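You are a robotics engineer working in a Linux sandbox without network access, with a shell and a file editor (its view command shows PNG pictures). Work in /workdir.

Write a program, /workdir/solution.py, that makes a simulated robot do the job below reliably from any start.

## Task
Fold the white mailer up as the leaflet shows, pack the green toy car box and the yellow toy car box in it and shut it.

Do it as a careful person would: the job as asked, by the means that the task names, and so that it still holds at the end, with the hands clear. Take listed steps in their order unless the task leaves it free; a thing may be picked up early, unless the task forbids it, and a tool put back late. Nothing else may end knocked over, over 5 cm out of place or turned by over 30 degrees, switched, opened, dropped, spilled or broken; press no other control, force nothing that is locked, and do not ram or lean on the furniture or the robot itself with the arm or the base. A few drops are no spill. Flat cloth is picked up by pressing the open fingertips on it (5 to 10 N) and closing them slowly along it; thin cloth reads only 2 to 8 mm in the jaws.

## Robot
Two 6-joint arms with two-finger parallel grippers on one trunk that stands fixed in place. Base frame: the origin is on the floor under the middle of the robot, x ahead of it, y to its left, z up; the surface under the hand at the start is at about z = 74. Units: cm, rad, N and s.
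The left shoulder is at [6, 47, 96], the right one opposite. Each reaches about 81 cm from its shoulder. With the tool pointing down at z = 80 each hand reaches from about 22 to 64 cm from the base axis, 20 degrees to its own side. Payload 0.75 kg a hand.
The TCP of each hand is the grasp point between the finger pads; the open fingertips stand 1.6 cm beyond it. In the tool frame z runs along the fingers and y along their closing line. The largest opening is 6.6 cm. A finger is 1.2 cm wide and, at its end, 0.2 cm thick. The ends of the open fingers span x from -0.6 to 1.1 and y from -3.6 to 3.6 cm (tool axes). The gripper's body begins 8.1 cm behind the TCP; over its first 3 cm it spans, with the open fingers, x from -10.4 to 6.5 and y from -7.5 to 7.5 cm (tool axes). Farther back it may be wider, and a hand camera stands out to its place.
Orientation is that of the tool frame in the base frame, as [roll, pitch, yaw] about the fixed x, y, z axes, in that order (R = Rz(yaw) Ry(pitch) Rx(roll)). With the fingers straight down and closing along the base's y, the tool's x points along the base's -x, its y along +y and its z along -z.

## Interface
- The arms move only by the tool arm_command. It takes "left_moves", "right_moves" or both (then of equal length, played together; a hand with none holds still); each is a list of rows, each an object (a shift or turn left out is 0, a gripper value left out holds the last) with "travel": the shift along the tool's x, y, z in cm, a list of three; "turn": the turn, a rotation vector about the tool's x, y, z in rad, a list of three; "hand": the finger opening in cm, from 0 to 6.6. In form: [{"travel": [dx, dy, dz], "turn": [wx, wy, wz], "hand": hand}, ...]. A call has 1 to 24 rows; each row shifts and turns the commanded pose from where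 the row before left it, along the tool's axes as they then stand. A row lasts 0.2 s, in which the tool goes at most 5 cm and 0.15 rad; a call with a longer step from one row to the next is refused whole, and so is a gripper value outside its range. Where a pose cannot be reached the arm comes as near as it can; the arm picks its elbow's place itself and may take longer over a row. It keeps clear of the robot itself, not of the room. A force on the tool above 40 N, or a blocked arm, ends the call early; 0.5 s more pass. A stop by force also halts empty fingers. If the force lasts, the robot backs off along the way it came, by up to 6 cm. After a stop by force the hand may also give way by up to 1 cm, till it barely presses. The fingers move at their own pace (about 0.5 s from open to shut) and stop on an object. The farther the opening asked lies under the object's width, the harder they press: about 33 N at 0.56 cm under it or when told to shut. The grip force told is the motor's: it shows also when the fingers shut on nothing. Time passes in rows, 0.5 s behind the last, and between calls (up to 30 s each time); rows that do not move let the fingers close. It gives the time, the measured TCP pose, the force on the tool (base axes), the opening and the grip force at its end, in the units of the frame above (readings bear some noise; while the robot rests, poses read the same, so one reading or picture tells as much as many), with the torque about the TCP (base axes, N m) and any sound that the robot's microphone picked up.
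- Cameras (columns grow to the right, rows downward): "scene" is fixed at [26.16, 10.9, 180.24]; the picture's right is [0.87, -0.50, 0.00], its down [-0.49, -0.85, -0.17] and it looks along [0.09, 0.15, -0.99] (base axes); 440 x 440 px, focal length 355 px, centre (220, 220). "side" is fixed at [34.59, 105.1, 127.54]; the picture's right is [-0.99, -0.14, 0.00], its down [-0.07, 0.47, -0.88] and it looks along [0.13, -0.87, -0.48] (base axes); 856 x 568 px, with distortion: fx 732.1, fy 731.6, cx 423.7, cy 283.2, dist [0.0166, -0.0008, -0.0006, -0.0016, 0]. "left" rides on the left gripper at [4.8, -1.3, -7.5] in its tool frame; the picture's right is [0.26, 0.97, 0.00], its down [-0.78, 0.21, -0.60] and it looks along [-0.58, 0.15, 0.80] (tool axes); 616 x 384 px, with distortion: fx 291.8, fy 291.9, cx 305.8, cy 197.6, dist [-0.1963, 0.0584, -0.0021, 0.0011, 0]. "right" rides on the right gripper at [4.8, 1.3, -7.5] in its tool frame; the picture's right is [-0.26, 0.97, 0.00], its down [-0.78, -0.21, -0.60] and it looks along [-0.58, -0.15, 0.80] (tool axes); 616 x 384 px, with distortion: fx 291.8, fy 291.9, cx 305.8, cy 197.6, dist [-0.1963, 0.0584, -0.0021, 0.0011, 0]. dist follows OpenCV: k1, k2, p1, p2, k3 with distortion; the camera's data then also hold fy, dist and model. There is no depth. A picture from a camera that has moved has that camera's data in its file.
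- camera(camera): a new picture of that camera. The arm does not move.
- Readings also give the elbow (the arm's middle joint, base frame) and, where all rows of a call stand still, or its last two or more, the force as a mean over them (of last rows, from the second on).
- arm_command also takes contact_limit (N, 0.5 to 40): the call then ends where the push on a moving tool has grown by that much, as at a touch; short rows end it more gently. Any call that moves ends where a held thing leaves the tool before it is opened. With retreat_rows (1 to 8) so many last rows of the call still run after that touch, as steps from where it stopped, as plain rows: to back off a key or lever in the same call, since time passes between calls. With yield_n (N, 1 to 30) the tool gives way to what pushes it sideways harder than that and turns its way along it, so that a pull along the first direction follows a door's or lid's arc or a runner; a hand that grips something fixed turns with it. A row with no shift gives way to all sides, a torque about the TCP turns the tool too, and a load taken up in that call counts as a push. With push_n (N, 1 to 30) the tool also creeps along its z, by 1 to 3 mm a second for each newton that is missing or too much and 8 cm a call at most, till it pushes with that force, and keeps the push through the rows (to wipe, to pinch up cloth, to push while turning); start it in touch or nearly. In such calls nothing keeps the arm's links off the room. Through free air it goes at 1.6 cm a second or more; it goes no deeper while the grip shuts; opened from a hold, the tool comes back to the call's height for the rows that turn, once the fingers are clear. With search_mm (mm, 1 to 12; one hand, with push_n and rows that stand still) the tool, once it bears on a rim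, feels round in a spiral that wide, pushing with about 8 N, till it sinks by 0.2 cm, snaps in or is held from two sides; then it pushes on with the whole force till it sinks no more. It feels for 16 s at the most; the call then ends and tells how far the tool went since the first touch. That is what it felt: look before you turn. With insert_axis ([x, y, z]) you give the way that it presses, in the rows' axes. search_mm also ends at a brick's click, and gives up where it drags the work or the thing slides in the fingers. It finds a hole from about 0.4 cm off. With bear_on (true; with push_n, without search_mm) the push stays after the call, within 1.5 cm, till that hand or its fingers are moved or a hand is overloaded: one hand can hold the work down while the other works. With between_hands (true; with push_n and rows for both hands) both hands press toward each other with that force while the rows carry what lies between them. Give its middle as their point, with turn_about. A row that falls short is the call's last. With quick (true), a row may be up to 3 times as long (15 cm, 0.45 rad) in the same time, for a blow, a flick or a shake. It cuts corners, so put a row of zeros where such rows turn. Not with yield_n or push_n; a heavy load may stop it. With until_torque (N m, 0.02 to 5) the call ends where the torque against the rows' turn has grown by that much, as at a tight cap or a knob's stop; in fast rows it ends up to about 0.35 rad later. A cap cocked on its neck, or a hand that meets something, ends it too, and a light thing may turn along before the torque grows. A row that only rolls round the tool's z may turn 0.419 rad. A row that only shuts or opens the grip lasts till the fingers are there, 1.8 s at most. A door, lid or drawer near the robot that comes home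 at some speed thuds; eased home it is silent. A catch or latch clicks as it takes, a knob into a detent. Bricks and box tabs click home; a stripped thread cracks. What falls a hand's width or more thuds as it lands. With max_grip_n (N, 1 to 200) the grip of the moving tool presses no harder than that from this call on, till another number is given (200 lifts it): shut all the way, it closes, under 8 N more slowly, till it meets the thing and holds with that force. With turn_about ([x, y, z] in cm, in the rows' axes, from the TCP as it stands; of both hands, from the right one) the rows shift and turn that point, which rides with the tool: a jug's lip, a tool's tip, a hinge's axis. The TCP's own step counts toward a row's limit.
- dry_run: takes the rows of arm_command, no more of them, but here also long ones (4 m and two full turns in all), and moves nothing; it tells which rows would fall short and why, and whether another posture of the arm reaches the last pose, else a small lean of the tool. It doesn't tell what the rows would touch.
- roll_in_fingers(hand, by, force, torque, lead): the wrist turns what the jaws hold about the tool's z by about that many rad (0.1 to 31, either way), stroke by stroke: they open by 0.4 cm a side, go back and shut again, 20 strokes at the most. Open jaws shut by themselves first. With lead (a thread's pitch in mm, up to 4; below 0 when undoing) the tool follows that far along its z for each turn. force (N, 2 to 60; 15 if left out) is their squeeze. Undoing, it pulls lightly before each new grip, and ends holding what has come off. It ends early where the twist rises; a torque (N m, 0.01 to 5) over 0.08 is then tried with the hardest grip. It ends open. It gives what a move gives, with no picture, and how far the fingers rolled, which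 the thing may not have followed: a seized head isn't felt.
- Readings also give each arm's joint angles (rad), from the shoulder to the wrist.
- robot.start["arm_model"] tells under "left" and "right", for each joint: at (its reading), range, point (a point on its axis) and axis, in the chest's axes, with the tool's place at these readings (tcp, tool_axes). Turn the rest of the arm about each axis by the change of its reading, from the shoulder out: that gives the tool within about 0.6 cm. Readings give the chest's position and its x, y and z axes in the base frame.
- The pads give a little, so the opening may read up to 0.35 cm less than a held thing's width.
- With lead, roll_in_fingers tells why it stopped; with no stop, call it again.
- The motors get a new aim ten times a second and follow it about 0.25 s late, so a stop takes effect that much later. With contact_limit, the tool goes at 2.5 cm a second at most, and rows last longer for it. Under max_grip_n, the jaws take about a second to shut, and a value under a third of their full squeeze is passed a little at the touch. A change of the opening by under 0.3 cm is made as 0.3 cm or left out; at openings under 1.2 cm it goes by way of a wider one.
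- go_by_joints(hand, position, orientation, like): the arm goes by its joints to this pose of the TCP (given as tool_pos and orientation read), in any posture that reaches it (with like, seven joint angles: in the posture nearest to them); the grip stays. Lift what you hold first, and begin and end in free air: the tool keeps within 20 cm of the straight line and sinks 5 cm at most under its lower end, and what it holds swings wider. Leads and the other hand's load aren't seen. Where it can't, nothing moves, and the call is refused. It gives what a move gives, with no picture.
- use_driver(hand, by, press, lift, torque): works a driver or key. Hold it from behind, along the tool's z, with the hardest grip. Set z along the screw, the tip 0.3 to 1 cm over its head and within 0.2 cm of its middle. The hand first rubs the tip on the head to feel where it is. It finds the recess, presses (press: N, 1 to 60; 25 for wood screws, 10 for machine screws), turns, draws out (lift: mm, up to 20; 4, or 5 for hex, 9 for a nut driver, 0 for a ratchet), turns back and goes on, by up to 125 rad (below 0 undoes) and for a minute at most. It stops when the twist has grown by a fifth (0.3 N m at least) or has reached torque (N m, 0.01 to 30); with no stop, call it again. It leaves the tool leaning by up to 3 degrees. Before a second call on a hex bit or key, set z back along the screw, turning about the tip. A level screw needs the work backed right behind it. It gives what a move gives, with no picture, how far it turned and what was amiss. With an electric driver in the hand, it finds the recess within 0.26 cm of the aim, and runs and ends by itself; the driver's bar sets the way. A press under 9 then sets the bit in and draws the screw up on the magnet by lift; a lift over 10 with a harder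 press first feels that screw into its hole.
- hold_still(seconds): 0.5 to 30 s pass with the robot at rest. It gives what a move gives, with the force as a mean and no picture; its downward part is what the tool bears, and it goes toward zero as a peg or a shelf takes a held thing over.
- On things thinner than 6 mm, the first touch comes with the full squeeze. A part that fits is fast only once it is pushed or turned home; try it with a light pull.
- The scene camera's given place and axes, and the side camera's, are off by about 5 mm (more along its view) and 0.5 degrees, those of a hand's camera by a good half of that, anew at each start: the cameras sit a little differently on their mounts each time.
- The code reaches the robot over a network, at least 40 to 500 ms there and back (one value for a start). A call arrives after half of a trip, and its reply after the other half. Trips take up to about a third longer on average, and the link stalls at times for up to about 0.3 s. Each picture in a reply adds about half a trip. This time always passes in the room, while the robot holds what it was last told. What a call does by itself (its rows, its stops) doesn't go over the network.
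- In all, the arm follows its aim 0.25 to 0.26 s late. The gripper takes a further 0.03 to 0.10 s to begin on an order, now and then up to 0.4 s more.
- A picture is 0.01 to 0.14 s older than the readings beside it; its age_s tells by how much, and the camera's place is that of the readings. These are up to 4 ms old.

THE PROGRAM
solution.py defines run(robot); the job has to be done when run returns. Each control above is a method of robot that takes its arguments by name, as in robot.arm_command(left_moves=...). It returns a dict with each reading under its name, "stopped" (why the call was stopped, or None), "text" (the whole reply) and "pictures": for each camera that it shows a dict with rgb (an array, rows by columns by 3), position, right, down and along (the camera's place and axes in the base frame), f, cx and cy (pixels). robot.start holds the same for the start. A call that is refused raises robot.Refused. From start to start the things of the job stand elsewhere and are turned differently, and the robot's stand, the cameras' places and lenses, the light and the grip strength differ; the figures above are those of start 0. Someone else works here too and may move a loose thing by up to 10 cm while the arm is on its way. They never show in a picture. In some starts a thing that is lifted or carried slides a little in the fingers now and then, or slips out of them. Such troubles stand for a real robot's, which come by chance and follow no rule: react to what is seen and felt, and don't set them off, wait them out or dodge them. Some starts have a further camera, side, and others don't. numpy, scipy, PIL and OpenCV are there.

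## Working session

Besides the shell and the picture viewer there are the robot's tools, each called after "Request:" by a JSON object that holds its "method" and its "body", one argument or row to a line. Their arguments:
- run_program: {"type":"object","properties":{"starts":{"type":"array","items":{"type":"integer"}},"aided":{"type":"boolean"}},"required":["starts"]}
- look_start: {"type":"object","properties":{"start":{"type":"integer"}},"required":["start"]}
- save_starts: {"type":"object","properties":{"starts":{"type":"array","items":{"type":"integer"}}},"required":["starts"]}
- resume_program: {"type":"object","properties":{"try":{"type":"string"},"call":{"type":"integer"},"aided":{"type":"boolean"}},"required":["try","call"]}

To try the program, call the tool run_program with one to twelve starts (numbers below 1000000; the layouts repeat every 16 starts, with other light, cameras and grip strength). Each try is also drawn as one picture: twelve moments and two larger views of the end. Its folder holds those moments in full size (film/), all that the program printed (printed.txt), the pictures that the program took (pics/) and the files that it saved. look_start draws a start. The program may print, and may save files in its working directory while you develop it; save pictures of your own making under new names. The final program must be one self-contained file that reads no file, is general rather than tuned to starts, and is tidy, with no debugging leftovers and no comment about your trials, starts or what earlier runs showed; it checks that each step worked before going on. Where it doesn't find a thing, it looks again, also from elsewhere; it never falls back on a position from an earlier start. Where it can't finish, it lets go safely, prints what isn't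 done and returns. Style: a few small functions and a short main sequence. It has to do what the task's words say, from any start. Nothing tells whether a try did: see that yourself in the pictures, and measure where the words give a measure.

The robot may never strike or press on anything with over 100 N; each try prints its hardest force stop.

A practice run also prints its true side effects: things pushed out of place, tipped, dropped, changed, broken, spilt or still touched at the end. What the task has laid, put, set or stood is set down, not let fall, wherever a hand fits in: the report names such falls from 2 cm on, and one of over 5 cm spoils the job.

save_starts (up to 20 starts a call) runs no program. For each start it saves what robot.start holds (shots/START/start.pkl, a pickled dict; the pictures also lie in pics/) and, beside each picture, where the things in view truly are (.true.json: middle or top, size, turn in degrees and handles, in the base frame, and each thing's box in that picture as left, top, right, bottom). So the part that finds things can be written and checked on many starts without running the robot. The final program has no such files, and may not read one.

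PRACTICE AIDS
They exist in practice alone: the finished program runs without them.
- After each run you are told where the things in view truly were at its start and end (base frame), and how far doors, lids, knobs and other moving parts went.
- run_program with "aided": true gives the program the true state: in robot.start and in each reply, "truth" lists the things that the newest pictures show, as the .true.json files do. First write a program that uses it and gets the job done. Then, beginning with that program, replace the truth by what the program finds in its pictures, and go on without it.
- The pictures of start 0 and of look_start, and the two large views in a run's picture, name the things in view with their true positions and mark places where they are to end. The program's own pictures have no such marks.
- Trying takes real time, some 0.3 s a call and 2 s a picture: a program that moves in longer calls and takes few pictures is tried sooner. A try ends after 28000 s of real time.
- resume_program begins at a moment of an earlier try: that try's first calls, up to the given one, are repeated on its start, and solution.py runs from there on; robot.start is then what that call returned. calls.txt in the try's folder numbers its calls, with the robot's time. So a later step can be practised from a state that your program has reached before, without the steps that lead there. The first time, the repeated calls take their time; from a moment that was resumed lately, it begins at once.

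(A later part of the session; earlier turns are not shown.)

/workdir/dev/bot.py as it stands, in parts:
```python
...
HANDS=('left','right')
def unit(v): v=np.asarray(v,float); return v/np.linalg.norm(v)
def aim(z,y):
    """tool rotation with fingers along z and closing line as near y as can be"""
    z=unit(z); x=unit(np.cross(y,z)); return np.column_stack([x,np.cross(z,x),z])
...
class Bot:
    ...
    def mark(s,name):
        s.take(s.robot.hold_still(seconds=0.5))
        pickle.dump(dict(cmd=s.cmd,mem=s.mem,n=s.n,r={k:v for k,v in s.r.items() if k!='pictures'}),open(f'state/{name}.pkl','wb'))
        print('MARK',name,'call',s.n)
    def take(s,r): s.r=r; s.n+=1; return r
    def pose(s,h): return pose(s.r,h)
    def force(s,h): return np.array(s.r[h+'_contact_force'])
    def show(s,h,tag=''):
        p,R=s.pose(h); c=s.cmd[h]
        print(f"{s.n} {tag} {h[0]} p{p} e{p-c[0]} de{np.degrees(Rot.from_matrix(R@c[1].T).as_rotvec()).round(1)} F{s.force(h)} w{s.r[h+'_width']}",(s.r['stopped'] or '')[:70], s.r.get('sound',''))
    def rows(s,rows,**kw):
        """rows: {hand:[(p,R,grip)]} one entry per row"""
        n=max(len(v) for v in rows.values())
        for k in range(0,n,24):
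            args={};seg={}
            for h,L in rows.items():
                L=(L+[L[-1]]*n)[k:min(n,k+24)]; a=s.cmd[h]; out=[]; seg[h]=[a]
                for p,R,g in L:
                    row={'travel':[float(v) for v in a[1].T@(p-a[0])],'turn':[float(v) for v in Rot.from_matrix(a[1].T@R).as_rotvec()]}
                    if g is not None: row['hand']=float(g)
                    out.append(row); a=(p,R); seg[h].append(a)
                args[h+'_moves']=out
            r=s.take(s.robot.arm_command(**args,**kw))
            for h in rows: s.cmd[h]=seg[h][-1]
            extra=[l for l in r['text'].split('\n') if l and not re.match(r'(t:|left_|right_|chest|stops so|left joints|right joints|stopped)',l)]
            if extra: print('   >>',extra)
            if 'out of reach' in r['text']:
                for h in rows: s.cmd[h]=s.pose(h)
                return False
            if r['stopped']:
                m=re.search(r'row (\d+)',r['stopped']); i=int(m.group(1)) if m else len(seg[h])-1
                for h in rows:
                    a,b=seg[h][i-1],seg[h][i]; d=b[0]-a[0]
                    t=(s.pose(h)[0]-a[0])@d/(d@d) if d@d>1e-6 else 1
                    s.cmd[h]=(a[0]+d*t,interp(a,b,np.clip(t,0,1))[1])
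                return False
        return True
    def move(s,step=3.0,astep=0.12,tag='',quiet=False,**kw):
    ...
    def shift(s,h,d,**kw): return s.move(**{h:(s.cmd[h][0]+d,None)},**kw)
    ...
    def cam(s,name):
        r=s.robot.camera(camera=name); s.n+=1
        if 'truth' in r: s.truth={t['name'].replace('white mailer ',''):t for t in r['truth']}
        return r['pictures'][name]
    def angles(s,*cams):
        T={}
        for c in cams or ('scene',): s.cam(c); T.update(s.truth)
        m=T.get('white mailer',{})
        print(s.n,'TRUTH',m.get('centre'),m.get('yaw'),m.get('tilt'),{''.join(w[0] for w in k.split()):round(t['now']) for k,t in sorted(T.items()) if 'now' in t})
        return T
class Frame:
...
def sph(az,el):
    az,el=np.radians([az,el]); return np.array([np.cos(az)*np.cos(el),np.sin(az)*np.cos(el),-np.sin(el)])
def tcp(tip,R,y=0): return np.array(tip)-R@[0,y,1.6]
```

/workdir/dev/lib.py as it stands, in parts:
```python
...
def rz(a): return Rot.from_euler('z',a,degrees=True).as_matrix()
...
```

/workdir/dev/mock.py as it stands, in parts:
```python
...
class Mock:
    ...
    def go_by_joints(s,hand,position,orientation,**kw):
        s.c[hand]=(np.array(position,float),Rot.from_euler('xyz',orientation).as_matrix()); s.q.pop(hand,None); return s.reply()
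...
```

```bash
cd /workdir; head -12 runs/006_start0/printed.txt | cut -c1-130; python3 dev/mont.py last side,left 4 0:1 >/dev/null; python3 - <<'EOF'
import cv2,glob,numpy as np
fs=sorted(glob.glob('/workdir/runs/006_start0/pics/*.png'))
S=[cv2.resize(cv2.imread(f)[200:392,400:708],None,fx=2,fy=2,interpolation=cv2.INTER_CUBIC) for f in fs if 'side' in f][-6:]
L=[cv2.imread(f)[::-1,::-1] for f in fs if 'left' in f][-6:]
cv2.imwrite('/workdir/view/a.png',np.vstack([np.hstack([S[i] for i in(0,2,5)]),np.hstack([L[i] for i in(0,2,5)])]))
EOF
```

```text
29  l p[38.41 11.94 80.2 ] e[ 0.41 -0.06  0.2 ] de[ 1.2  0.2 -0.7] F[ 5.9 -5.6 -3. ] w6.6  
30  l p[39.35 10.85 78.06] e[0.65 0.35 1.06] de[ 0.6 -0.3 -0. ] F[-5.2  5.7  0.7] w6.6  
31  l p[39.39 10.52 76.3 ] e[0.69 0.02 1.3 ] de[ 0.3 -0.6 -0.1] F[-1.9  3.   3. ] w6.6  
32  l p[39.47 10.44 75.91] e[ 0.77 -0.06  1.91] de[ 0.2 -0.8 -0.1] F[-6.6  6.8 11.6] w6.53  
33  l p[41.61  9.37 75.91] e[-0.09 -1.13  1.91] de[-0.3 -0.9 -1. ] F[-6.8  3.7  8. ] w6.58  
34 TRUTH [40.8, 9.4, 74.1] -57.0 0 {'bw': 0, 'fw': 0, 'lbe': 0, 'lfe': 0, 'low': 0, 'lwt': 0, 'l': 0, 'rbe': 0, 'rfe': 0, 'riw': 0
35  l p[42.91 10.1  75.88] e[ 1.21 -0.4   1.88] de[-0.6 -1.6  0.6] F[ 2.3 -2.8  8.5] w6.58  
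36 TRUTH [40.4, 9.6, 74.1] -58.0 0 {'bw': 0, 'fw': 0, 'lbe': 0, 'lfe': 0, 'low': 0, 'lwt': 0, 'l': 0, 'rbe': 0, 'rfe': 0, 'rlw': 0
37  l p[43.5   6.16 75.89] e[1.8  0.66 1.89] de[-0.  -1.3  0.9] F[-4.7  9.6  8. ] w6.55  
38 TRUTH [41.0, 5.9, 74.1] -57.0 0 {'bw': 0, 'fw': 0, 'lbe': 0, 'lfe': 0, 'low': 0, 'lwt': 0, 'l': 0, 'rbe': 0, 'rfe': 0, 'rlw': 0
39  l p[41.99  5.9  79.58] e[ 0.29  0.4  -0.42] de[ 1.5  0.1 -0.1] F[ 2.8 -2.5 -3.6] w6.6  
40  l p[38.59 34.71 92.94] e[ 0.59 -0.29  0.94] de[ 0.1 -0.4  0.2] F[ 5.6 -1.8 -0.3] w6.6  
```

View /workdir/view/a.png

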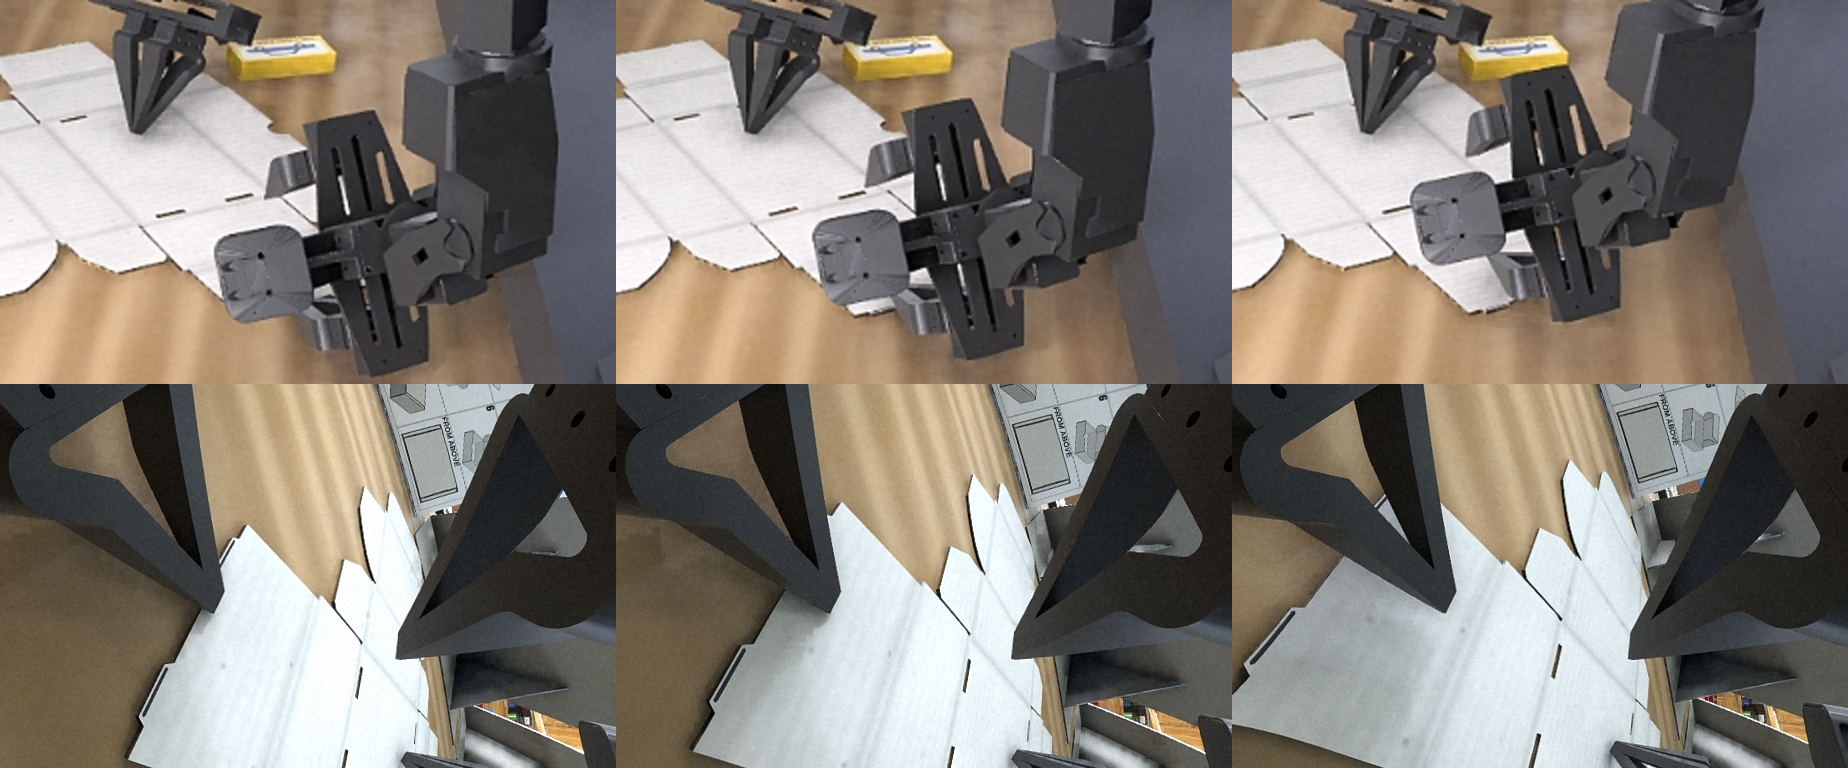

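```bash
cd /workdir; cat >> dev/bot.py <<'EOF'
def sync(b,h):
    p,R=b.pose(h)
    b.take(b.robot.go_by_joints(hand=h,position=[float(v) for v in p],orientation=[float(v) for v in Rot.from_matrix(R).as_euler('xyz')]))
    b.cmd[h]=(p,R); b.show(h,'sync')
def frame(b,default):
    T=b.angles('scene','side')
    if 'white mailer' in T: m=T['white mailer']; return Frame(*m['centre'][:2],m['yaw'])
    return default
EOF
cat > solution.py <<'EOF'
import sys; sys.path.insert(0,'/workdir/dev')
from bot import *
def run(robot):
    b=Bot(robot,('006_start0','slid'))
    sync(b,'left')
    F=Frame(40.7,5.9,-58)
    Rl=aim(sph(-58,35),[0,0,-1]); Rr=aim(sph(60,60),[-1,1,0])
    b.move(left=[(tcp(F(-24,0,5),Rl,3.3),Rl)],right=[([35,-10,90],Rr,0),(tcp(F(3,0,3),Rr),Rr)])
    b.shift('right',[0,0,-4],step=0.3,contact_limit=4)
    b.shift('right',[0,0,-1.5])
    b.move(left=(tcp(F(-24.5,0,1.5),Rl,3.3),Rl))
    b.shift('left',[0,0,-3],step=0.3,contact_limit=3)
    b.angles('side');b.cam('left')
    b.mark('ready')
    for i in range(5):
        b.shift('left',F.R@[1,0,0],step=0.25)
        b.angles('left')
    b.shift('left',F.R@[0.3,0,1.5],step=0.25)
    b.angles('side');b.cam('left')
    b.mark('in')
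EOF
python3 dev/mock.py
```

```text
44 l sync [38.5 34.7 92.9];    ** MOCK {'l jump': -2.3}
45 l  [28.3 25.8 82.6]; 45 r  [41.9  2.7 78.4]; 46 r  [41.9  2.7 75.5]; 47 r  [41.9  2.7 74. ];    ** MOCK {'l jump': -2.5}
48 l  [28.  26.2 79.1]; 49 l  [28.  26.2 77.6]; MARK ready call 51
52 l  [28.6 25.3 77.6]; 53 l  [29.1 24.5 77.6]; 54 l  [29.6 23.6 77.6]; 55 l  [30.1 22.8 77.6];    ** MOCK {'l jump': -2.4}
56 l  [30.7 21.9 77.6]; 57 l  [30.8 21.7 79.1]; MARK in call 59
```

Request:
{"method": "resume_program", "body": {
  "try": "006_start0",
  "call": 43,
  "aided": true
}}

```text
start 0: the program ran to its end; ended at 111 s after 23 calls; force stops 0; side effects: none; picture: runs/007_start0/film.png
truly, at the start (base frame, cm): white mailer middle [40.4, 23.9, 74.1], turned -54.0 degrees; green toy car box middle [39.7, 47.3, 74.9], turned 12.0 degrees; white mailer inside top [40.7, 24.2, 74.3], turned -54.0 degrees; yellow toy car box middle [40.3, -9.4, 74.9], turned 19.0 degrees; white mailer right front ear middle [40.1, 10.3, 74.1], turned to -0.0 degrees (shut 90.0, open 0.0); white mailer left inner wall middle [29.3, 38.9, 74.1], turned to 0.0 degrees (shut 90.0, open 0.0); white mailer left wall top middle [31.3, 36.2, 74.1], turned to 0.0 degrees (shut 90.0, open 0.0); white mailer front wall middle [33.6, 18.9, 74.1], turned to 0.0 degrees (shut 90.0, open 0.0); white mailer left back ear middle [40.6, 37.6, 74.1], turned to 0.0 degrees (shut 90.0, open 0.0); white mailer left outer wall middle [33.3, 33.5, 74.1], turned to -0.0 degrees (shut 90.0, open 0.0); white mailer left lid wing middle [48.0, 41.9, 74.1], turned to 0.0 degrees (shut 90.0, open 0.0); white mailer right outer wall middle [47.4, 14.4, 74.1], turned to -0.0 degrees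 (shut 90.0, open 0.0); white mailer right wall top middle [49.4, 11.6, 74.1], turned to 0.0 degrees (shut 90.0, open 0.0); white mailer right inner wall middle [51.4, 9.0, 74.1], turned to 0.0 degrees (shut 90.0, open 0.0); white mailer left front ear middle [27.2, 27.8, 74.1], turned to -0.0 degrees (shut 90.0, open 0.0); white mailer back wall middle [47.2, 29.0, 74.1], turned to -0.0 degrees (shut 90.0, open 0.0)
truly, at the end (base frame, cm): white mailer middle [42.6, 3.9, 74.2], turned -54.0 degrees; green toy car box middle [39.7, 47.3, 74.9], turned 12.0 degrees; white mailer inside top [43.0, 4.1, 74.3], turned -54.0 degrees; yellow toy car box middle [31.3, -12.2, 74.9], turned 20.0 degrees; white mailer left inner wall middle [31.7, 19.0, 74.2], turned to -0.0 degrees (shut 90.0, open 0.0); white mailer left wall top middle [33.7, 16.3, 74.2], turned to 0.0 degrees (shut 90.0, open 0.0); white mailer front wall middle [35.8, -1.0, 74.2], turned to 0.0 degrees (shut 90.0, open 0.0); white mailer left outer wall middle [35.7, 13.5, 74.2], turned to -0.0 degrees (shut 90.0, open 0.0); white mailer back wall middle [49.5, 8.9, 74.2], turned to -0.0 degrees (shut 90.0, open 0.0); white mailer right outer wall middle [49.6, -5.7, 74.2], turned to -0.0 degrees (shut 90.0, open 0.0); white mailer right front ear middle [42.3, -9.8, 74.2], turned to 0.0 degrees (shut 90.0, open 0.0); white mailer left back ear middle [43.0, 17.6, 74.2], turned to 0.0 degrees (shut 90.0, open 0.0); white mailer left front ear middle [29.5, 7.8, 74.2], turned to 0.0 degrees (shut 90.0, open 0.0); white mailer right back ear middle [55.8, 0.0, 74.2], turned to 0.0 degrees (shut 90.0, open 0.0); white mailer right wall top middle [51.6, -8.5, 74.2], turned to 0.0 degrees (shut 90.0,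 open 0.0); white mailer right inner wall middle [53.6, -11.2, 74.2], turned to 0.0 degrees (shut 90.0, open 0.0)
truly, parts that move: white mailer right front ear turns from 90 (shut) to 0 (open) degrees: -0 at the start, -0 to -0 on the way, 0 at the end; white mailer left inner wall turns from 90 (shut) to 0 (open) degrees: 0 at the start, 0 to 0 on the way, -0 at the end; white mailer left wall top turns from 90 (shut) to 0 (open) degrees: 0 at the start, 0 to 0 on the way, 0 at the end; white mailer front wall turns from 90 (shut) to 0 (open) degrees: 0 at the start, 0 to 0 on the way, 0 at the end; white mailer left back ear turns from 90 (shut) to 0 (open) degrees: 0 at the start, 0 to 0 on the way, 0 at the end; white mailer left outer wall turns from 90 (shut) to 0 (open) degrees: -0 at the start, -0 to -0 on the way, -0 at the end; white mailer left lid wing turns from 90 (shut) to 0 (open) degrees: 0 at the start, 0 to 0 on the way, 0 at the end; white mailer right outer wall turns from 90 (shut) to 0 (open) degrees: -0 at the start, -0 to -0 on the way, -0 at the end
44 sync l p[38.31 34.81 92.56] e[-0.19  0.07 -0.31] de[ 0.2  0.6 -0. ] F[-0.8  0.7  0.7] w6.6  
45  l p[28.35 25.81 82.36] e[ 0.06  0.05 -0.26] de[0.1 0.7 0.2] F[1.1 0.5 0.3] w6.6  
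45  r p[41.96  2.37 78.52] e[ 0.07 -0.29  0.13] de[-0.   0.6 -0.4] F[-3.2 -5.1  2.1] w0.02  
46  r p[41.91  2.37 77.66] e[ 0.02 -0.29  0.  ] de[-0.2  0.6 -0.5] F[-1.4 -2.  -1. ] w0.02 stopped in row 4 (right hand): the force on the tool changed by as muc 
47  r p[41.93  2.48 76.89] e[ 0.04 -0.18  0.73] de[ 0.   0.5 -0.3] F[-4.6 -6.5  2.9] w0.02  
48  l p[27.72 26.25 78.95] e[-0.31  0.07 -0.17] de[-0.   0.8  0. ] F[-1.3  0.   4.1] w6.6  
49  l p[27.78 26.26 77.2 ] e[-0.25  0.08  0.  ] de[0.1 0.7 0. ] F[-1.8  0.2 -2.8] w6.55 stopped in row 8 (left hand): the force on the tool changed by as much 
50 TRUTH [40.7, 5.9, 74.2] -58.0 0 {'bw': 0, 'fw': 0, 'lbe': 0, 'lfe': 0, 'liw': 0, 'low': 0, 'lwt': 0, 'rbe': 0, 'rfe': 0, 'riw': 0, 'row': 0, 'rwt': 0}
MARK ready call 52
53  l p[28.11 26.11 77.17] e[-0.45  0.77 -0.03] de[0.2 1.2 0.6] F[-8.9 11.8 11.6] w6.53  
54 TRUTH [40.7, 5.9, 74.2] -58.0 0 {'bw': 0, 'fw': 0, 'lbe': 0, 'lfe': 0, 'liw': 0, 'low': 0, 'lwt': 0, 'rbe': 0, 'rfe': 0, 'riw': 0, 'row': 0, 'rwt': 0}
55  l p[28.93 25.25 77.17] e[-0.16  0.76 -0.03] de[0.3 1.  0.9] F[-7.6 12.2 15.5] w6.55  
56 TRUTH [40.7, 5.9, 74.2] -58.0 0 {'bw': 0, 'fw': 0, 'lbe': 0, 'lfe': 0, 'liw': 0, 'low': 0, 'lwt': 0, 'rbe': 0, 'rfe': 0, 'riw': 0, 'row': 0, 'rwt': 0}
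57  l p[29.68 23.89 77.17] e[ 0.06  0.25 -0.03] de[0.  0.3 0.1] F[-1.6  2.6  3.4] w6.6  
58 TRUTH [41.2, 5.2, 74.2] -56.0 0 {'bw': 0, 'fw': 0, 'lbe': 0, 'lfe': 0, 'liw': 0, 'low': 0, 'lwt': 0, 'rbe': 0, 'rfe': 0, 'riw': 0, 'row': 0, 'rwt': 0}
59  l p[30.07 23.05 77.15] e[-0.08  0.26 -0.05] de[-0.1  0.4  0. ] F[-2.8  2.1  3.5] w6.55  
60 TRUTH [41.8, 4.4, 74.2] -55.0 0 {'bw': 0, 'fw': 0, 'lbe': 0, 'lfe': 0, 'liw': 0, 'low': 0, 'lwt': 0, 'rbe': 0, 'rfe': 0, 'riw': 0, 'row': 0, 'rwt': 0}
61  l p[30.49 22.26 77.15] e[-0.19  0.32 -0.05] de[-0.1  0.4 -0.2] F[-1.9  2.1  3.4] w6.55  
62 TRUTH [42.6, 3.9, 74.2] -54.0 0 {'bw': 0, 'fw': 0, 'lbe': 0, 'lfe': 0, 'liw': 0, 'low': 0, 'lwt': 0, 'rbe': 0, 'rfe': 0, 'riw': 0, 'row': 0, 'rwt': 0}
63  l p[30.85 22.04 78.28] e[ 0.02  0.35 -0.42] de[0.3 0.8 0.3] F[ 2.2  0.6 -6.1] w6.6  
64 TRUTH [42.6, 3.9, 74.2] -54.0 0 {'bw': 0, 'fw': 0, 'lbe': 0, 'lfe': 0, 'liw': 0, 'low': 0, 'lwt': 0, 'rbe': 0, 'rfe': 0, 'riw': 0, 'row': 0, 'rwt': 0}
MARK in call 66
```

```bash
cd /workdir; cat >> dev/bot.py <<'EOF'
def press(b,h,n,d=(0,0,-1),rows=8,**kw):
    p,R=b.cmd[h]; p0=b.pose(h)[0]
    b.rows({h:[(p,R,None)]*rows},push_n=n,insert_axis=[float(v) for v in R.T@unit(d)],**kw)
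    b.cmd[h]=(p+unit(d)*((b.pose(h)[0]-p0)@unit(d)),R); b.show(h,'press')
EOF
cat > solution.py <<'EOF'
import sys; sys.path.insert(0,'/workdir/dev')
from bot import *
def run(robot):
    b=Bot(robot,('007_start0','ready'))
    F=Frame(40.7,5.9,-58)
    press(b,'right',8,bear_on=True,rows=12)
    b.shift('left',[0,0,0.1])
    b.mark('ready')
    for i in range(10):
        b.shift('left',F.R@[0.5,0,0],step=0.25)
        if i>2: b.angles('left')
    b.show('right')
    b.shift('left',F.R@[0.3,0,1.5],step=0.25)
    b.angles('side');b.cam('left')
    b.mark('in')
EOF
```

```text
(no output)
```

Request:
{"method": "resume_program", "body": {
  "try": "007_start0",
  "call": 52,
  "aided": true
}}

```text
start 0: the program ran to its end; ended at 121 s after 24 calls; force stops 0; side effects: swap mailer is still touched; picture: runs/008_start0/film.png
truly, at the start (base frame, cm): white mailer middle [40.4, 23.9, 74.1], turned -54.0 degrees; green toy car box middle [39.7, 47.3, 74.9], turned 12.0 degrees; white mailer inside top [40.7, 24.2, 74.3], turned -54.0 degrees; yellow toy car box middle [40.3, -9.4, 74.9], turned 19.0 degrees; white mailer right front ear middle [40.1, 10.3, 74.1], turned to -0.0 degrees (shut 90.0, open 0.0); white mailer left inner wall middle [29.3, 38.9, 74.1], turned to 0.0 degrees (shut 90.0, open 0.0); white mailer left wall top middle [31.3, 36.2, 74.1], turned to 0.0 degrees (shut 90.0, open 0.0); white mailer front wall middle [33.6, 18.9, 74.1], turned to 0.0 degrees (shut 90.0, open 0.0); white mailer left back ear middle [40.6, 37.6, 74.1], turned to 0.0 degrees (shut 90.0, open 0.0); white mailer left outer wall middle [33.3, 33.5, 74.1], turned to -0.0 degrees (shut 90.0, open 0.0); white mailer left lid wing middle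 [48.0, 41.9, 74.1], turned to 0.0 degrees (shut 90.0, open 0.0); white mailer right outer wall middle [47.4, 14.4, 74.1], turned to -0.0 degrees (shut 90.0, open 0.0); white mailer right wall top middle [49.4, 11.6, 74.1], turned to 0.0 degrees (shut 90.0, open 0.0); white mailer right inner wall middle [51.4, 9.0, 74.1], turned to 0.0 degrees (shut 90.0, open 0.0); white mailer left front ear middle [27.2, 27.8, 74.1], turned to -0.0 degrees (shut 90.0, open 0.0); white mailer back wall middle [47.2, 29.0, 74.1], turned to -0.0 degrees (shut 90.0, open 0.0)
truly, at the end (base frame, cm): white mailer middle [42.7, 4.6, 74.1], turned -54.0 degrees; green toy car box middle [39.7, 47.3, 74.9], turned 12.0 degrees; white mailer inside top [43.0, 4.8, 74.3], turned -54.0 degrees; yellow toy car box middle [31.3, -12.2, 74.9], turned 20.0 degrees; white mailer left inner wall middle [31.8, 19.7, 74.2], turned to 0.1 degrees (shut 90.0, open 0.0); white mailer left wall top middle [33.7, 17.0, 74.2], turned to 0.0 degrees (shut 90.0, open 0.0); white mailer front wall middle [35.8, -0.3, 74.2], turned to 0.0 degrees (shut 90.0, open 0.0); white mailer back wall middle [49.5, 9.5, 74.2], turned to 0.0 degrees (shut 90.0, open 0.0); white mailer right outer wall middle [49.6, -5.1, 74.2], turned to 0.0 degrees (shut 90.0, open 0.0); white mailer left outer wall middle [35.7, 14.2, 74.1], turned to -0.0 degrees (shut 90.0, open 0.0); white mailer right front ear middle [42.3, -9.1, 74.2], turned to 0.0 degrees (shut 90.0, open 0.0); white mailer right back ear middle [55.8, 0.6, 74.2], turned to 0.0 degrees (shut 90.0, open 0.0); white mailer left back ear middle [43.1, 18.3, 74.2], turned to 0.0 degrees (shut 90.0, open 0.0); white mailer right wall top middle [51.6, -7.8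, 74.2], turned to 0.0 degrees (shut 90.0, open 0.0); white mailer left front ear middle [29.6, 8.5, 74.2], turned to 0.0 degrees (shut 90.0, open 0.0); white mailer right inner wall middle [53.5, -10.5, 74.2], turned to 0.0 degrees (shut 90.0, open 0.0)
truly, parts that move: white mailer right front ear turns from 90 (shut) to 0 (open) degrees: -0 at the start, -0 to -0 on the way, 0 at the end; white mailer left inner wall turns from 90 (shut) to 0 (open) degrees: 0 at the start, 0 to 0.2 on the way, 0.1 at the end; white mailer left wall top turns from 90 (shut) to 0 (open) degrees: 0 at the start, 0 to 0.3 on the way, 0 at the end; white mailer front wall turns from 90 (shut) to 0 (open) degrees: 0 at the start, 0 to 0 on the way, 0 at the end; white mailer left back ear turns from 90 (shut) to 0 (open) degrees: 0 at the start, 0 to 0 on the way, 0 at the end; white mailer left outer wall turns from 90 (shut) to 0 (open) degrees: -0 at the start, -0 to 0.1 on the way, -0 at the end; white mailer left lid wing turns from 90 (shut) to 0 (open) degrees: 0 at the start, 0 to 0 on the way, 0 at the end; white mailer right outer wall turns from 90 (shut) to 0 (open) degrees: -0 at the start, -0 to -0 on the way, 0 at the end
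3  0.29 0.67] de[ 1.   0.1 -0.3] F[-4.2 -6.5 10. ] w0.02  
54  l p[27.84 26.28 77.18] e[-0.19  0.1  -0.12] de[ 0.1  0.9 -0.1] F[-4.5  1.7 -1.2] w6.55  
MARK ready call 55
56  l p[27.89 26.29 77.19] e[-0.4   0.53 -0.11] de[0.4 1.5 0.2] F[-6.3  7.   5.5] w6.55  
57  l p[28.36 25.84 77.21] e[-0.2   0.5  -0.09] de[0.3 1.  0.4] F[-1.7  1.9 -0.1] w6.6  
58  l p[28.63 25.39 77.16] e[-0.19  0.48 -0.14] de[0.3 1.  0.4] F[-5.5  7.4  5.8] w6.55  
59  l p[28.81 25.23 77.17] e[-0.28  0.74 -0.13] de[0.4 1.2 0.7] F[-6.   8.1  6.6] w6.55  
60 TRUTH [41.0, 6.4, 74.1] -58.0 0 {'bw': 0, 'fw': 0, 'lbe': 0, 'lfe': 0, 'liw': 0, 'low': 0, 'lwt': 0, 'rbe': 0, 'rfe': 0, 'riw': 0, 'row': 0, 'rwt': 0}
61  l p[29.15 24.69 77.14] e[-0.2   0.63 -0.16] de[0.3 0.9 0.4] F[-4.   5.   2.6] w6.55  
62 TRUTH [41.2, 6.4, 74.1] -58.0 0 {'bw': 0, 'fw': 0, 'lbe': 0, 'lfe': 0, 'liw': 0, 'low': 0, 'lwt': 0, 'rbe': 0, 'rfe': 0, 'riw': 0, 'row': 0, 'rwt': 0}
63  l p[29.4  24.3  77.13] e[-0.22  0.66 -0.17] de[0.3 0.9 0.4] F[-5.5  7.   4.1] w6.55  
64 TRUTH [41.5, 6.0, 74.1] -57.0 0 {'bw': 0, 'fw': 0, 'lbe': 0, 'lfe': 0, 'liw': 0, 'low': 0, 'lwt': 0, 'rbe': 0, 'rfe': 0, 'riw': 0, 'row': 0, 'rwt': 0}
65  l p[29.71 23.91 77.17] e[-0.17  0.69 -0.13] de[0.3 1.  0.5] F[-5.7  8.6  5.4] w6.55  
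66 TRUTH [41.9, 5.6, 74.1] -56.0 0 {'bw': 0, 'fw': 0, 'lbe': 0, 'lfe': 0, 'liw': 0, 'low': 0, 'lwt': 0, 'rbe': 0, 'rfe': 0, 'riw': 0, 'row': 0, 'rwt': 0}
67  l p[29.93 23.61 77.14] e[-0.22  0.82 -0.16] de[0.6 1.2 0.6] F[-5.2  9.2  6.8] w6.55  
68 TRUTH [42.1, 5.4, 74.1] -56.0 0 {'bw': 0, 'fw': 0, 'lbe': 0, 'lfe': 0, 'liw': 0, 'low': 0, 'lwt': 0, 'rbe': 0, 'rfe': 0, 'riw': 0, 'row': 0, 'rwt': 0}
69  l p[30.19 23.21 77.15] e[-0.22  0.84 -0.15] de[0.6 1.2 0.6] F[-6.5  9.3  7.7] w6.55  
70 TRUTH [42.4, 5.0, 74.1] -55.0 0 {'bw': 0, 'fw': 0, 'lbe': 0, 'lfe': 0, 'liw': 0, 'low': 0, 'lwt': 0, 'rbe': 0, 'rfe': 0, 'riw': 0, 'row': 0, 'rwt': 0}
71  l p[30.37 22.69 77.13] e[-0.31  0.75 -0.17] de[0.6 1.2 0.6] F[-5.5  9.   6.5] w6.55  
72 TRUTH [42.7, 4.6, 74.1] -54.0 0 {'bw': 0, 'fw': 0, 'lbe': 0, 'lfe': 0, 'liw': 0, 'low': 0, 'lwt': 0, 'rbe': 0, 'rfe': 0, 'riw': 0, 'row': 0, 'rwt': 0}
72  r p[43.35  2.45 76.17] e[ 1.46 -0.21  0.7 ] de[ 1.7 -0.5 -1.3] F[-0.3 -5.6  9.4] w0.05  
73  l p[30.59 22.28 78.31] e[-0.24  0.59 -0.49] de[0.7 1.3 0.4] F[-1.2  1.8 -5.6] w6.6  
74 TRUTH [42.7, 4.6, 74.1] -54.0 0 {'bw': 0, 'fw': 0, 'lbe': 0, 'lfe': 0, 'liw': 0, 'low': 0, 'lwt': 0, 'rbe': 0, 'rfe': 0, 'riw': 0, 'row': 0, 'rwt': 0}
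MARK in call 76
```

```bash
cd /workdir; python3 dev/mont.py last left 4 100 130 330 330 2
```

```text
/workdir/runs/008_start0 8 (800, 1840, 3)
```

View /workdir/view/a.png

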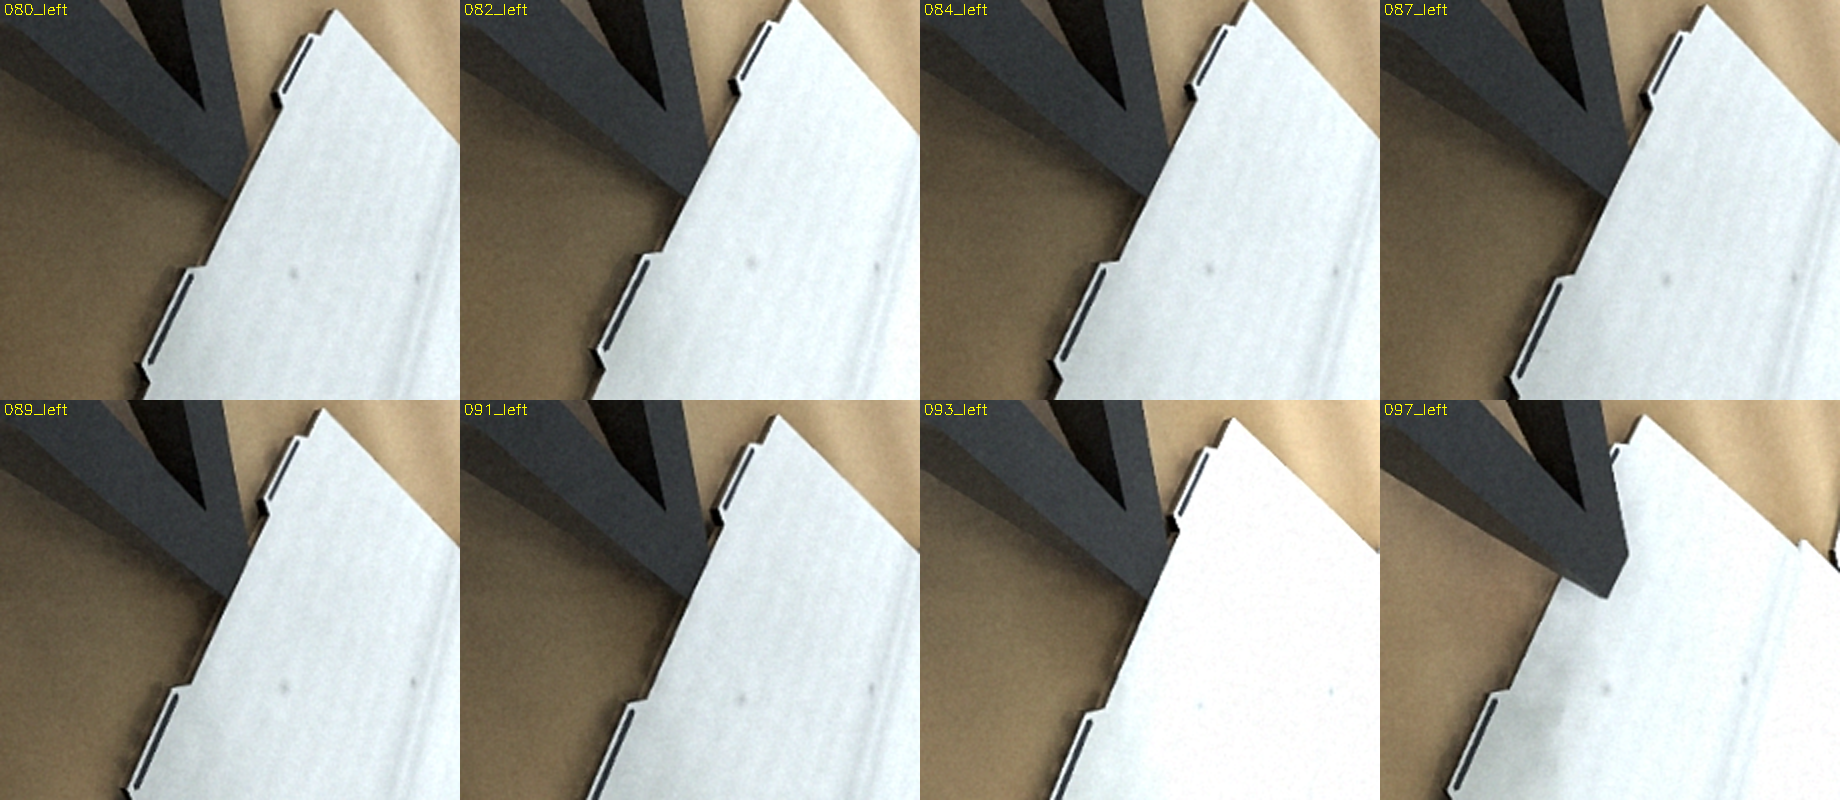

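```bash
cd /workdir; python3 - <<'EOF'
s=open('/workdir/dev/bot.py').read()
s=s.replace("{''.join(w[0] for w in k.split()):round(t['now']) for k,t in sorted(T.items()) if 'now' in t})","' '.join(''.join(w[0] for w in k.split())+':%.0f'%t['now'] for k,t in sorted(T.items()) if 'now' in t and abs(t['now'])>0.5))")
open('/workdir/dev/bot.py','w').write(s)
EOF
cat > solution.py <<'EOF'
import sys; sys.path.insert(0,'/workdir/dev')
from bot import *
def run(robot):
    b=Bot(robot,('008_start0','ready'))
    F=Frame(41,6.3,-58); U=F.R[:,0]
    for el,pre,step in ((75,0.4,0.3),(75,0.4,2),(55,0.4,2),(35,0.4,2),(75,1.2,0.3),(55,1.2,0.3)):
        print('---',el,pre,step)
        b.shift('left',-U*2+[0,0,3],quiet=True)
        Rl=aim(sph(-58,el),-U*1.0+[0,0,-1])
        b.move(left=(tcp(F(-24,0,2),Rl,3.3),Rl),quiet=True)
        b.move(left=(tcp(F(-24,0,0.8),Rl,3.3),Rl),quiet=True)
        for i in range(12):
            z=b.pose('left')[0][2]; b.shift('left',[0,0,-0.2],quiet=True)
            if i>1 and z-b.pose('left')[0][2]<0.06: break
        b.show('left','down')
        p0=b.pose('right')[0]
        for i in range(20):
            b.shift('left',U*0.3,quiet=True)
            if (b.pose('right')[0]-p0)@U>pre: break
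        b.show('left','in');b.show('right')
        b.shift('left',U*0.3+[0,0,1.9],step=step)
        T=b.angles('left')
        if 'white mailer' in T: m=T['white mailer']; F=Frame(*m['centre'][:2],m['yaw'])
        if T.get('left outer wall',{}).get('now',0)>1 or T.get('left inner wall',{}).get('now',0)>1: b.mark('up%d'%b.n)
EOF
```

```text
(no output)
```

Request:
{"method": "resume_program", "body": {
  "try": "008_start0",
  "call": 55,
  "aided": true
}}

```text
start 0: the program ran to its end; ended at 322 s after 210 calls; force stops 13, the hardest at 45 N; side effects: swap mailer is still touched; picture: runs/009_start0/film.png
truly, at the start (base frame, cm): white mailer middle [40.4, 23.9, 74.1], turned -54.0 degrees; green toy car box middle [39.7, 47.3, 74.9], turned 12.0 degrees; white mailer inside top [40.7, 24.2, 74.3], turned -54.0 degrees; yellow toy car box middle [40.3, -9.4, 74.9], turned 19.0 degrees; white mailer right front ear middle [40.1, 10.3, 74.1], turned to -0.0 degrees (shut 90.0, open 0.0); white mailer left inner wall middle [29.3, 38.9, 74.1], turned to 0.0 degrees (shut 90.0, open 0.0); white mailer left wall top middle [31.3, 36.2, 74.1], turned to 0.0 degrees (shut 90.0, open 0.0); white mailer front wall middle [33.6, 18.9, 74.1], turned to 0.0 degrees (shut 90.0, open 0.0); white mailer left back ear middle [40.6, 37.6, 74.1], turned to 0.0 degrees (shut 90.0, open 0.0); white mailer left outer wall middle [33.3, 33.5, 74.1], turned to -0.0 degrees (shut 90.0, open 0.0); white mailer left lid wing middle [48.0, 41.9, 74.1], turned to 0.0 degrees (shut 90.0, open 0.0); white mailer right outer wall middle [47.4, 14.4, 74.1], turned to -0.0 degrees (shut 90.0, open 0.0); white mailer right wall top middle [49.4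, 11.6, 74.1], turned to 0.0 degrees (shut 90.0, open 0.0); white mailer right inner wall middle [51.4, 9.0, 74.1], turned to 0.0 degrees (shut 90.0, open 0.0); white mailer left front ear middle [27.2, 27.8, 74.1], turned to -0.0 degrees (shut 90.0, open 0.0); white mailer back wall middle [47.2, 29.0, 74.1], turned to -0.0 degrees (shut 90.0, open 0.0)
truly, at the end (base frame, cm): white mailer middle [47.6, 2.0, 74.2], turned -50.0 degrees; green toy car box middle [39.7, 47.3, 74.9], turned 12.0 degrees; white mailer inside top [47.9, 2.2, 74.3], turned -50.0 degrees; yellow toy car box middle [31.3, -12.2, 74.9], turned 20.0 degrees; white mailer left inner wall middle [35.6, 16.2, 74.2], turned to 0.1 degrees (shut 90.0, open 0.0); white mailer left wall top middle [37.8, 13.7, 74.2], turned to -0.1 degrees (shut 90.0, open 0.0); white mailer front wall middle [41.2, -3.4, 74.2], turned to 0.0 degrees (shut 90.0, open 0.0); white mailer left outer wall middle [40.0, 11.1, 74.2], turned to 0.0 degrees (shut 90.0, open 0.0); white mailer left front ear middle [34.3, 4.9, 74.2], turned to 0.0 degrees (shut 90.0, open 0.0); white mailer left back ear middle [47.0, 15.6, 74.2], turned to 0.0 degrees (shut 90.0, open 0.0); white mailer back wall middle [54.1, 7.4, 74.1], turned to -0.0 degrees (shut 90.0, open 0.0); white mailer right front ear middle [48.3, -11.7, 74.2], turned to 0.0 degrees (shut 90.0, open 0.0); white mailer right outer wall middle [55.3, -7.1, 74.1], turned to -0.0 degrees (shut 90.0, open 0.0); white mailer left lid wing middle [54.1, 20.4, 74.2], turned to 0.0 degrees (shut 90.0, open 0.0); white mailer right back ear middle [61.0, -1.0, 74.2], turned to 0.0 degrees (shut 90.0, open 0.0); white mailer right wall top middle [57.5, -9.7, 74.2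], turned to 0.0 degrees (shut 90.0, open 0.0)
truly, parts that move: white mailer right front ear turns from 90 (shut) to 0 (open) degrees: -0 at the start, -0 to -0 on the way, 0 at the end; white mailer left inner wall turns from 90 (shut) to 0 (open) degrees: 0 at the start, 0 to 0.1 on the way, 0.1 at the end; white mailer left wall top turns from 90 (shut) to 0 (open) degrees: 0 at the start, -0.1 to 0 on the way, -0.1 at the end; white mailer front wall turns from 90 (shut) to 0 (open) degrees: 0 at the start, 0 to 0 on the way, 0 at the end; white mailer left back ear turns from 90 (shut) to 0 (open) degrees: 0 at the start, 0 to 0 on the way, 0 at the end; white mailer left outer wall turns from 90 (shut) to 0 (open) degrees: -0 at the start, -0 to -0 on the way, 0 at the end; white mailer left lid wing turns from 90 (shut) to 0 (open) degrees: 0 at the start, 0 to 0 on the way, 0 at the end; white mailer right outer wall turns from 90 (shut) to 0 (open) degrees: -0 at the start, -0 to -0 on the way, -0 at the end
30.95 22.99 76.4 ] e[0.17 0.34 0.2 ] de[0.6 2.3 0.9] F[-2.2  3.1  1.6] w6.6  
83  r p[42.22  3.01 76.16] e[0.33 0.35 0.69] de[ 1.1 -0.2 -0.1] F[-1.7 -2.6  2.9] w0.02  
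84  l p[30.83 22.99 77.44] e[-0.11  0.6  -0.66] de[1.3 3.2 1. ] F[ 0.   1.  -4.2] w6.6  
85 TRUTH [41.1, 6.5, 74.1] -58.0 0 
--- 75 0.4 2
96 down l p[30.12 24.39 76.38] e[ 0.27 -0.11  0.78] de[0.1 2.2 1. ] F[-3.1  4.1 19.7] w6.6  
116 in l p[30.31 24.1  75.95] e[0.15 0.09 0.35] de[4.5 7.4 1.7] F[-0.5  0.7  4.9] w6.6 stopped in row 1 (left hand): the force on the tool passed its limit a 
116  r p[42.18  3.01 76.16] e[0.29 0.35 0.69] de[ 1.  -0.2 -0.1] F[-1.  -2.4  2.1] w0.0 stopped in row 1 (left hand): the force on the tool passed its limit a 
117  l p[30.22 24.19 77.14] e[-0.1   0.44 -0.36] de[5.2 7.9 1.7] F[ 0.5  1.1 -3.2] w6.6  
118 TRUTH [41.0, 6.5, 74.1] -58.0 0 
--- 55 0.4 2
133 down l p[29.63 25.17 76.82] e[ 0.4  -0.17  1.22] de[3.7 6.6 1.9] F[-4.7  4.3 14.5] w6.6  
153 in l p[29.93 25.03 76.81] e[0.21 0.48 1.21] de[6.  7.5 3.9] F[-5.1  5.   8.6] w6.6  
153  r p[42.14  3.09 76.2 ] e[0.25 0.43 0.73] de[ 1.  -0.2 -0.1] F[0.6 0.6 0.3] w0.02  
154  l p[30.04 24.75 77.94] e[0.16 0.45 0.44] de[6.4 8.4 4.5] F[ 0.8  0.7 -2.7] w6.6  
155 TRUTH [41.0, 6.5, 74.1] -58.0 0 
--- 35 0.4 2
170 down l p[29.08 26.2  77.71] e[ 0.49 -0.16  1.69] de[5.5 7.6 3.6] F[ 0.3 -1.4  2.9] w6.6  
190 in l p[32.63 21.76 77.29] e[0.86 0.49 1.27] de[5.1 6.8 4.1] F[-7.6  8.4 16.2] w6.5  
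190  r p[42.23  2.98 76.2 ] e[0.34 0.32 0.73] de[ 0.9 -0.2 -0.2] F[ 1.1  0.  -0.2] w0.02  
191  l p[32.46 21.57 77.76] e[ 0.53  0.55 -0.16] de[6.5 8.4 3.9] F[-0.9  0.8 -4.9] w6.6  
192 TRUTH [44.6, 3.9, 74.2] -54.0 0 
--- 75 1.2 0.3
207 down l p[32.79 21.29 75.87] e[0.83 0.33 1.07] de[5.7 7.3 4.2] F[ 0.   1.6 10.8] w6.6  
227 in l p[35.38 18.28 75.73] e[1.   1.18 0.93] de[7.2 8.6 4.2] F[-9.1  9.8 16.9] w6.58  
227  r p[42.22  2.99 76.2 ] e[0.33 0.33 0.73] de[ 1.  -0.2 -0.2] F[-0.5  0.  -0.4] w0.02  
228  l p[35.53 17.99 76.03] e[ 0.99  1.15 -0.67] de[7.8 9.3 4.2] F[-1.3  1.2 -2.6] w6.6  
229 TRUTH [47.6, 2.0, 74.1] -50.0 0 
--- 55 1.2 0.3
243 down l p[34.36 19.06 76.96] e[1.24 0.19 1.16] de[6.4 8.1 4. ] F[-1.1  2.3  6.6] w6.6  
263 in l p[35.29 18.12 76.82] e[0.86 1.35 1.02] de[ 8.3 11.4  3.6] F[-7.6 10.6 11.3] w6.6  
263  r p[42.22  2.99 76.2 ] e[0.33 0.33 0.73] de[ 1.  -0.2 -0.3] F[ 0.5  0.6 -0.3] w0.02  
264  l p[35.7  17.53 77.48] e[ 1.11  1.01 -0.22] de[ 8.9 12.   3.8] F[ 0.3  1.1 -5.2] w6.6  
265 TRUTH [47.6, 2.0, 74.2] -50.0 0
```

```bash
cd /workdir; python3 - <<'EOF'
s=open('/workdir/dev/bot.py').read()
s=s.replace("""            if 'out of reach' in r['text']:""","""            s.log('move')
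            if 'out of reach' in r['text']:""")
s=s.replace("""    def take(s,r):""","""    def log(s,kind,**kw):
        with open('log.pkl','ab') as f: pickle.dump(dict(kind=kind,n=s.n,cmd=dict(s.cmd),r={k:v for k,v in s.r.items() if k not in('pictures','truth')},**kw),f)
    def take(s,r):""")
s=s.replace("""        return r['pictures'][name]""","""        s.log('cam',name=name,pic=r['pictures'][name],truth=r.get('truth'))
        return r['pictures'][name]""")
s+='''
def readlog(run):
    L=[]
    with open(sorted(glob.glob(f'/workdir/runs/{run}*'))[-1]+'/log.pkl','rb') as f:
        while True:
            try: L.append(pickle.load(f))
            except EOFError: return L
'''
open('/workdir/dev/bot.py','w').write(s)
EOF
cat > solution.py <<'EOF'
import sys; sys.path.insert(0,'/workdir/dev')
from bot import *
def run(robot):
    b=Bot(robot)
    rng=np.random.default_rng(0)
    b.move(left=([36,40,100],D),right=([33,-25,103],D),quiet=True)
    for h in HANDS:
        p,R=b.cmd[h]; b.take(robot.go_by_joints(hand=h,position=list(p),orientation=list(Rot.from_matrix(R).as_euler('xyz'))))
    b.cam('scene')
    for h,s in (('left',1),('right',-1)):
        c=np.array([33,17 if s>0 else 4,81.])
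        L=[(0,90,0),(0,90,60),(0,90,-60),(-55,60,0),(-55,60,-55),(-90,60,0),(-90,40,0),(-90,40,-70),(-55,40,-70),(-20,50,-20),(0,60,0),(-120,60,0),(0,90,0)]
        for k,(az,el,roll) in enumerate(L):
            z=sph(az*s,el); R=Rot.align_vectors([z],[[0,0,-1]])[0].as_matrix()@rz(roll*s)@D
            b.move(**{h:(c+[3,0,2],R,6.6 if k%2==0 else 0)},quiet=True)
            b.move(**{h:(c+rng.normal(0,1,3),R)},quiet=True)
            b.cam(h)
            for i in range(3): b.shift(h,rng.normal(0,.6,3),quiet=True)
            if k in(3,7,10): b.cam(h)
        b.move(**{h:([36,40*s if s>0 else -25,100],D)},quiet=True)
    for h,P in (('left',[32,45,77]),('right',[36,-22,77]),('left',[33,15,77])):
        b.move(**{h:[(np.add(P,[0,0,10]),D,0),(P,D)]},quiet=True)
        for i in range(20):
            b.shift(h,[0,0,-0.3],quiet=True)
            if b.force(h)[2]>16: break
        b.show(h)
        for d in ([1,0,0],[-1,0,0],[0,1,0],[0,-1,0]):
            for i in range(3): b.shift(h,np.array(d)*0.4,quiet=True)
        b.shift(h,[0,0,12],quiet=True)
EOF
python3 dev/mock.py | grep -v jump | cut -c1-200
```

```text
   ** MOCK {'l sing': -0.4}
   ** MOCK {'l sing': -0.0}
   ** MOCK {'l sing': -0.0}
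   ** MOCK {'l sing': -0.1}
   ** MOCK {'l sing': -0.2}
   ** MOCK {'r reach': -0.1}
   ** MOCK {'r reach': -0.1}
   ** MOCK {'r reach': -0.1}
   ** MOCK {'r reach': -0.6}
   ** MOCK {'r reach': -0.6}
   ** MOCK {'r reach': -0.1}
   ** MOCK {'r reach': -0.1}
189 l  [32. 45. 71.]; 223 r  [ 36. -22.  71.]; 257 l  [33. 15. 71.]; 
```

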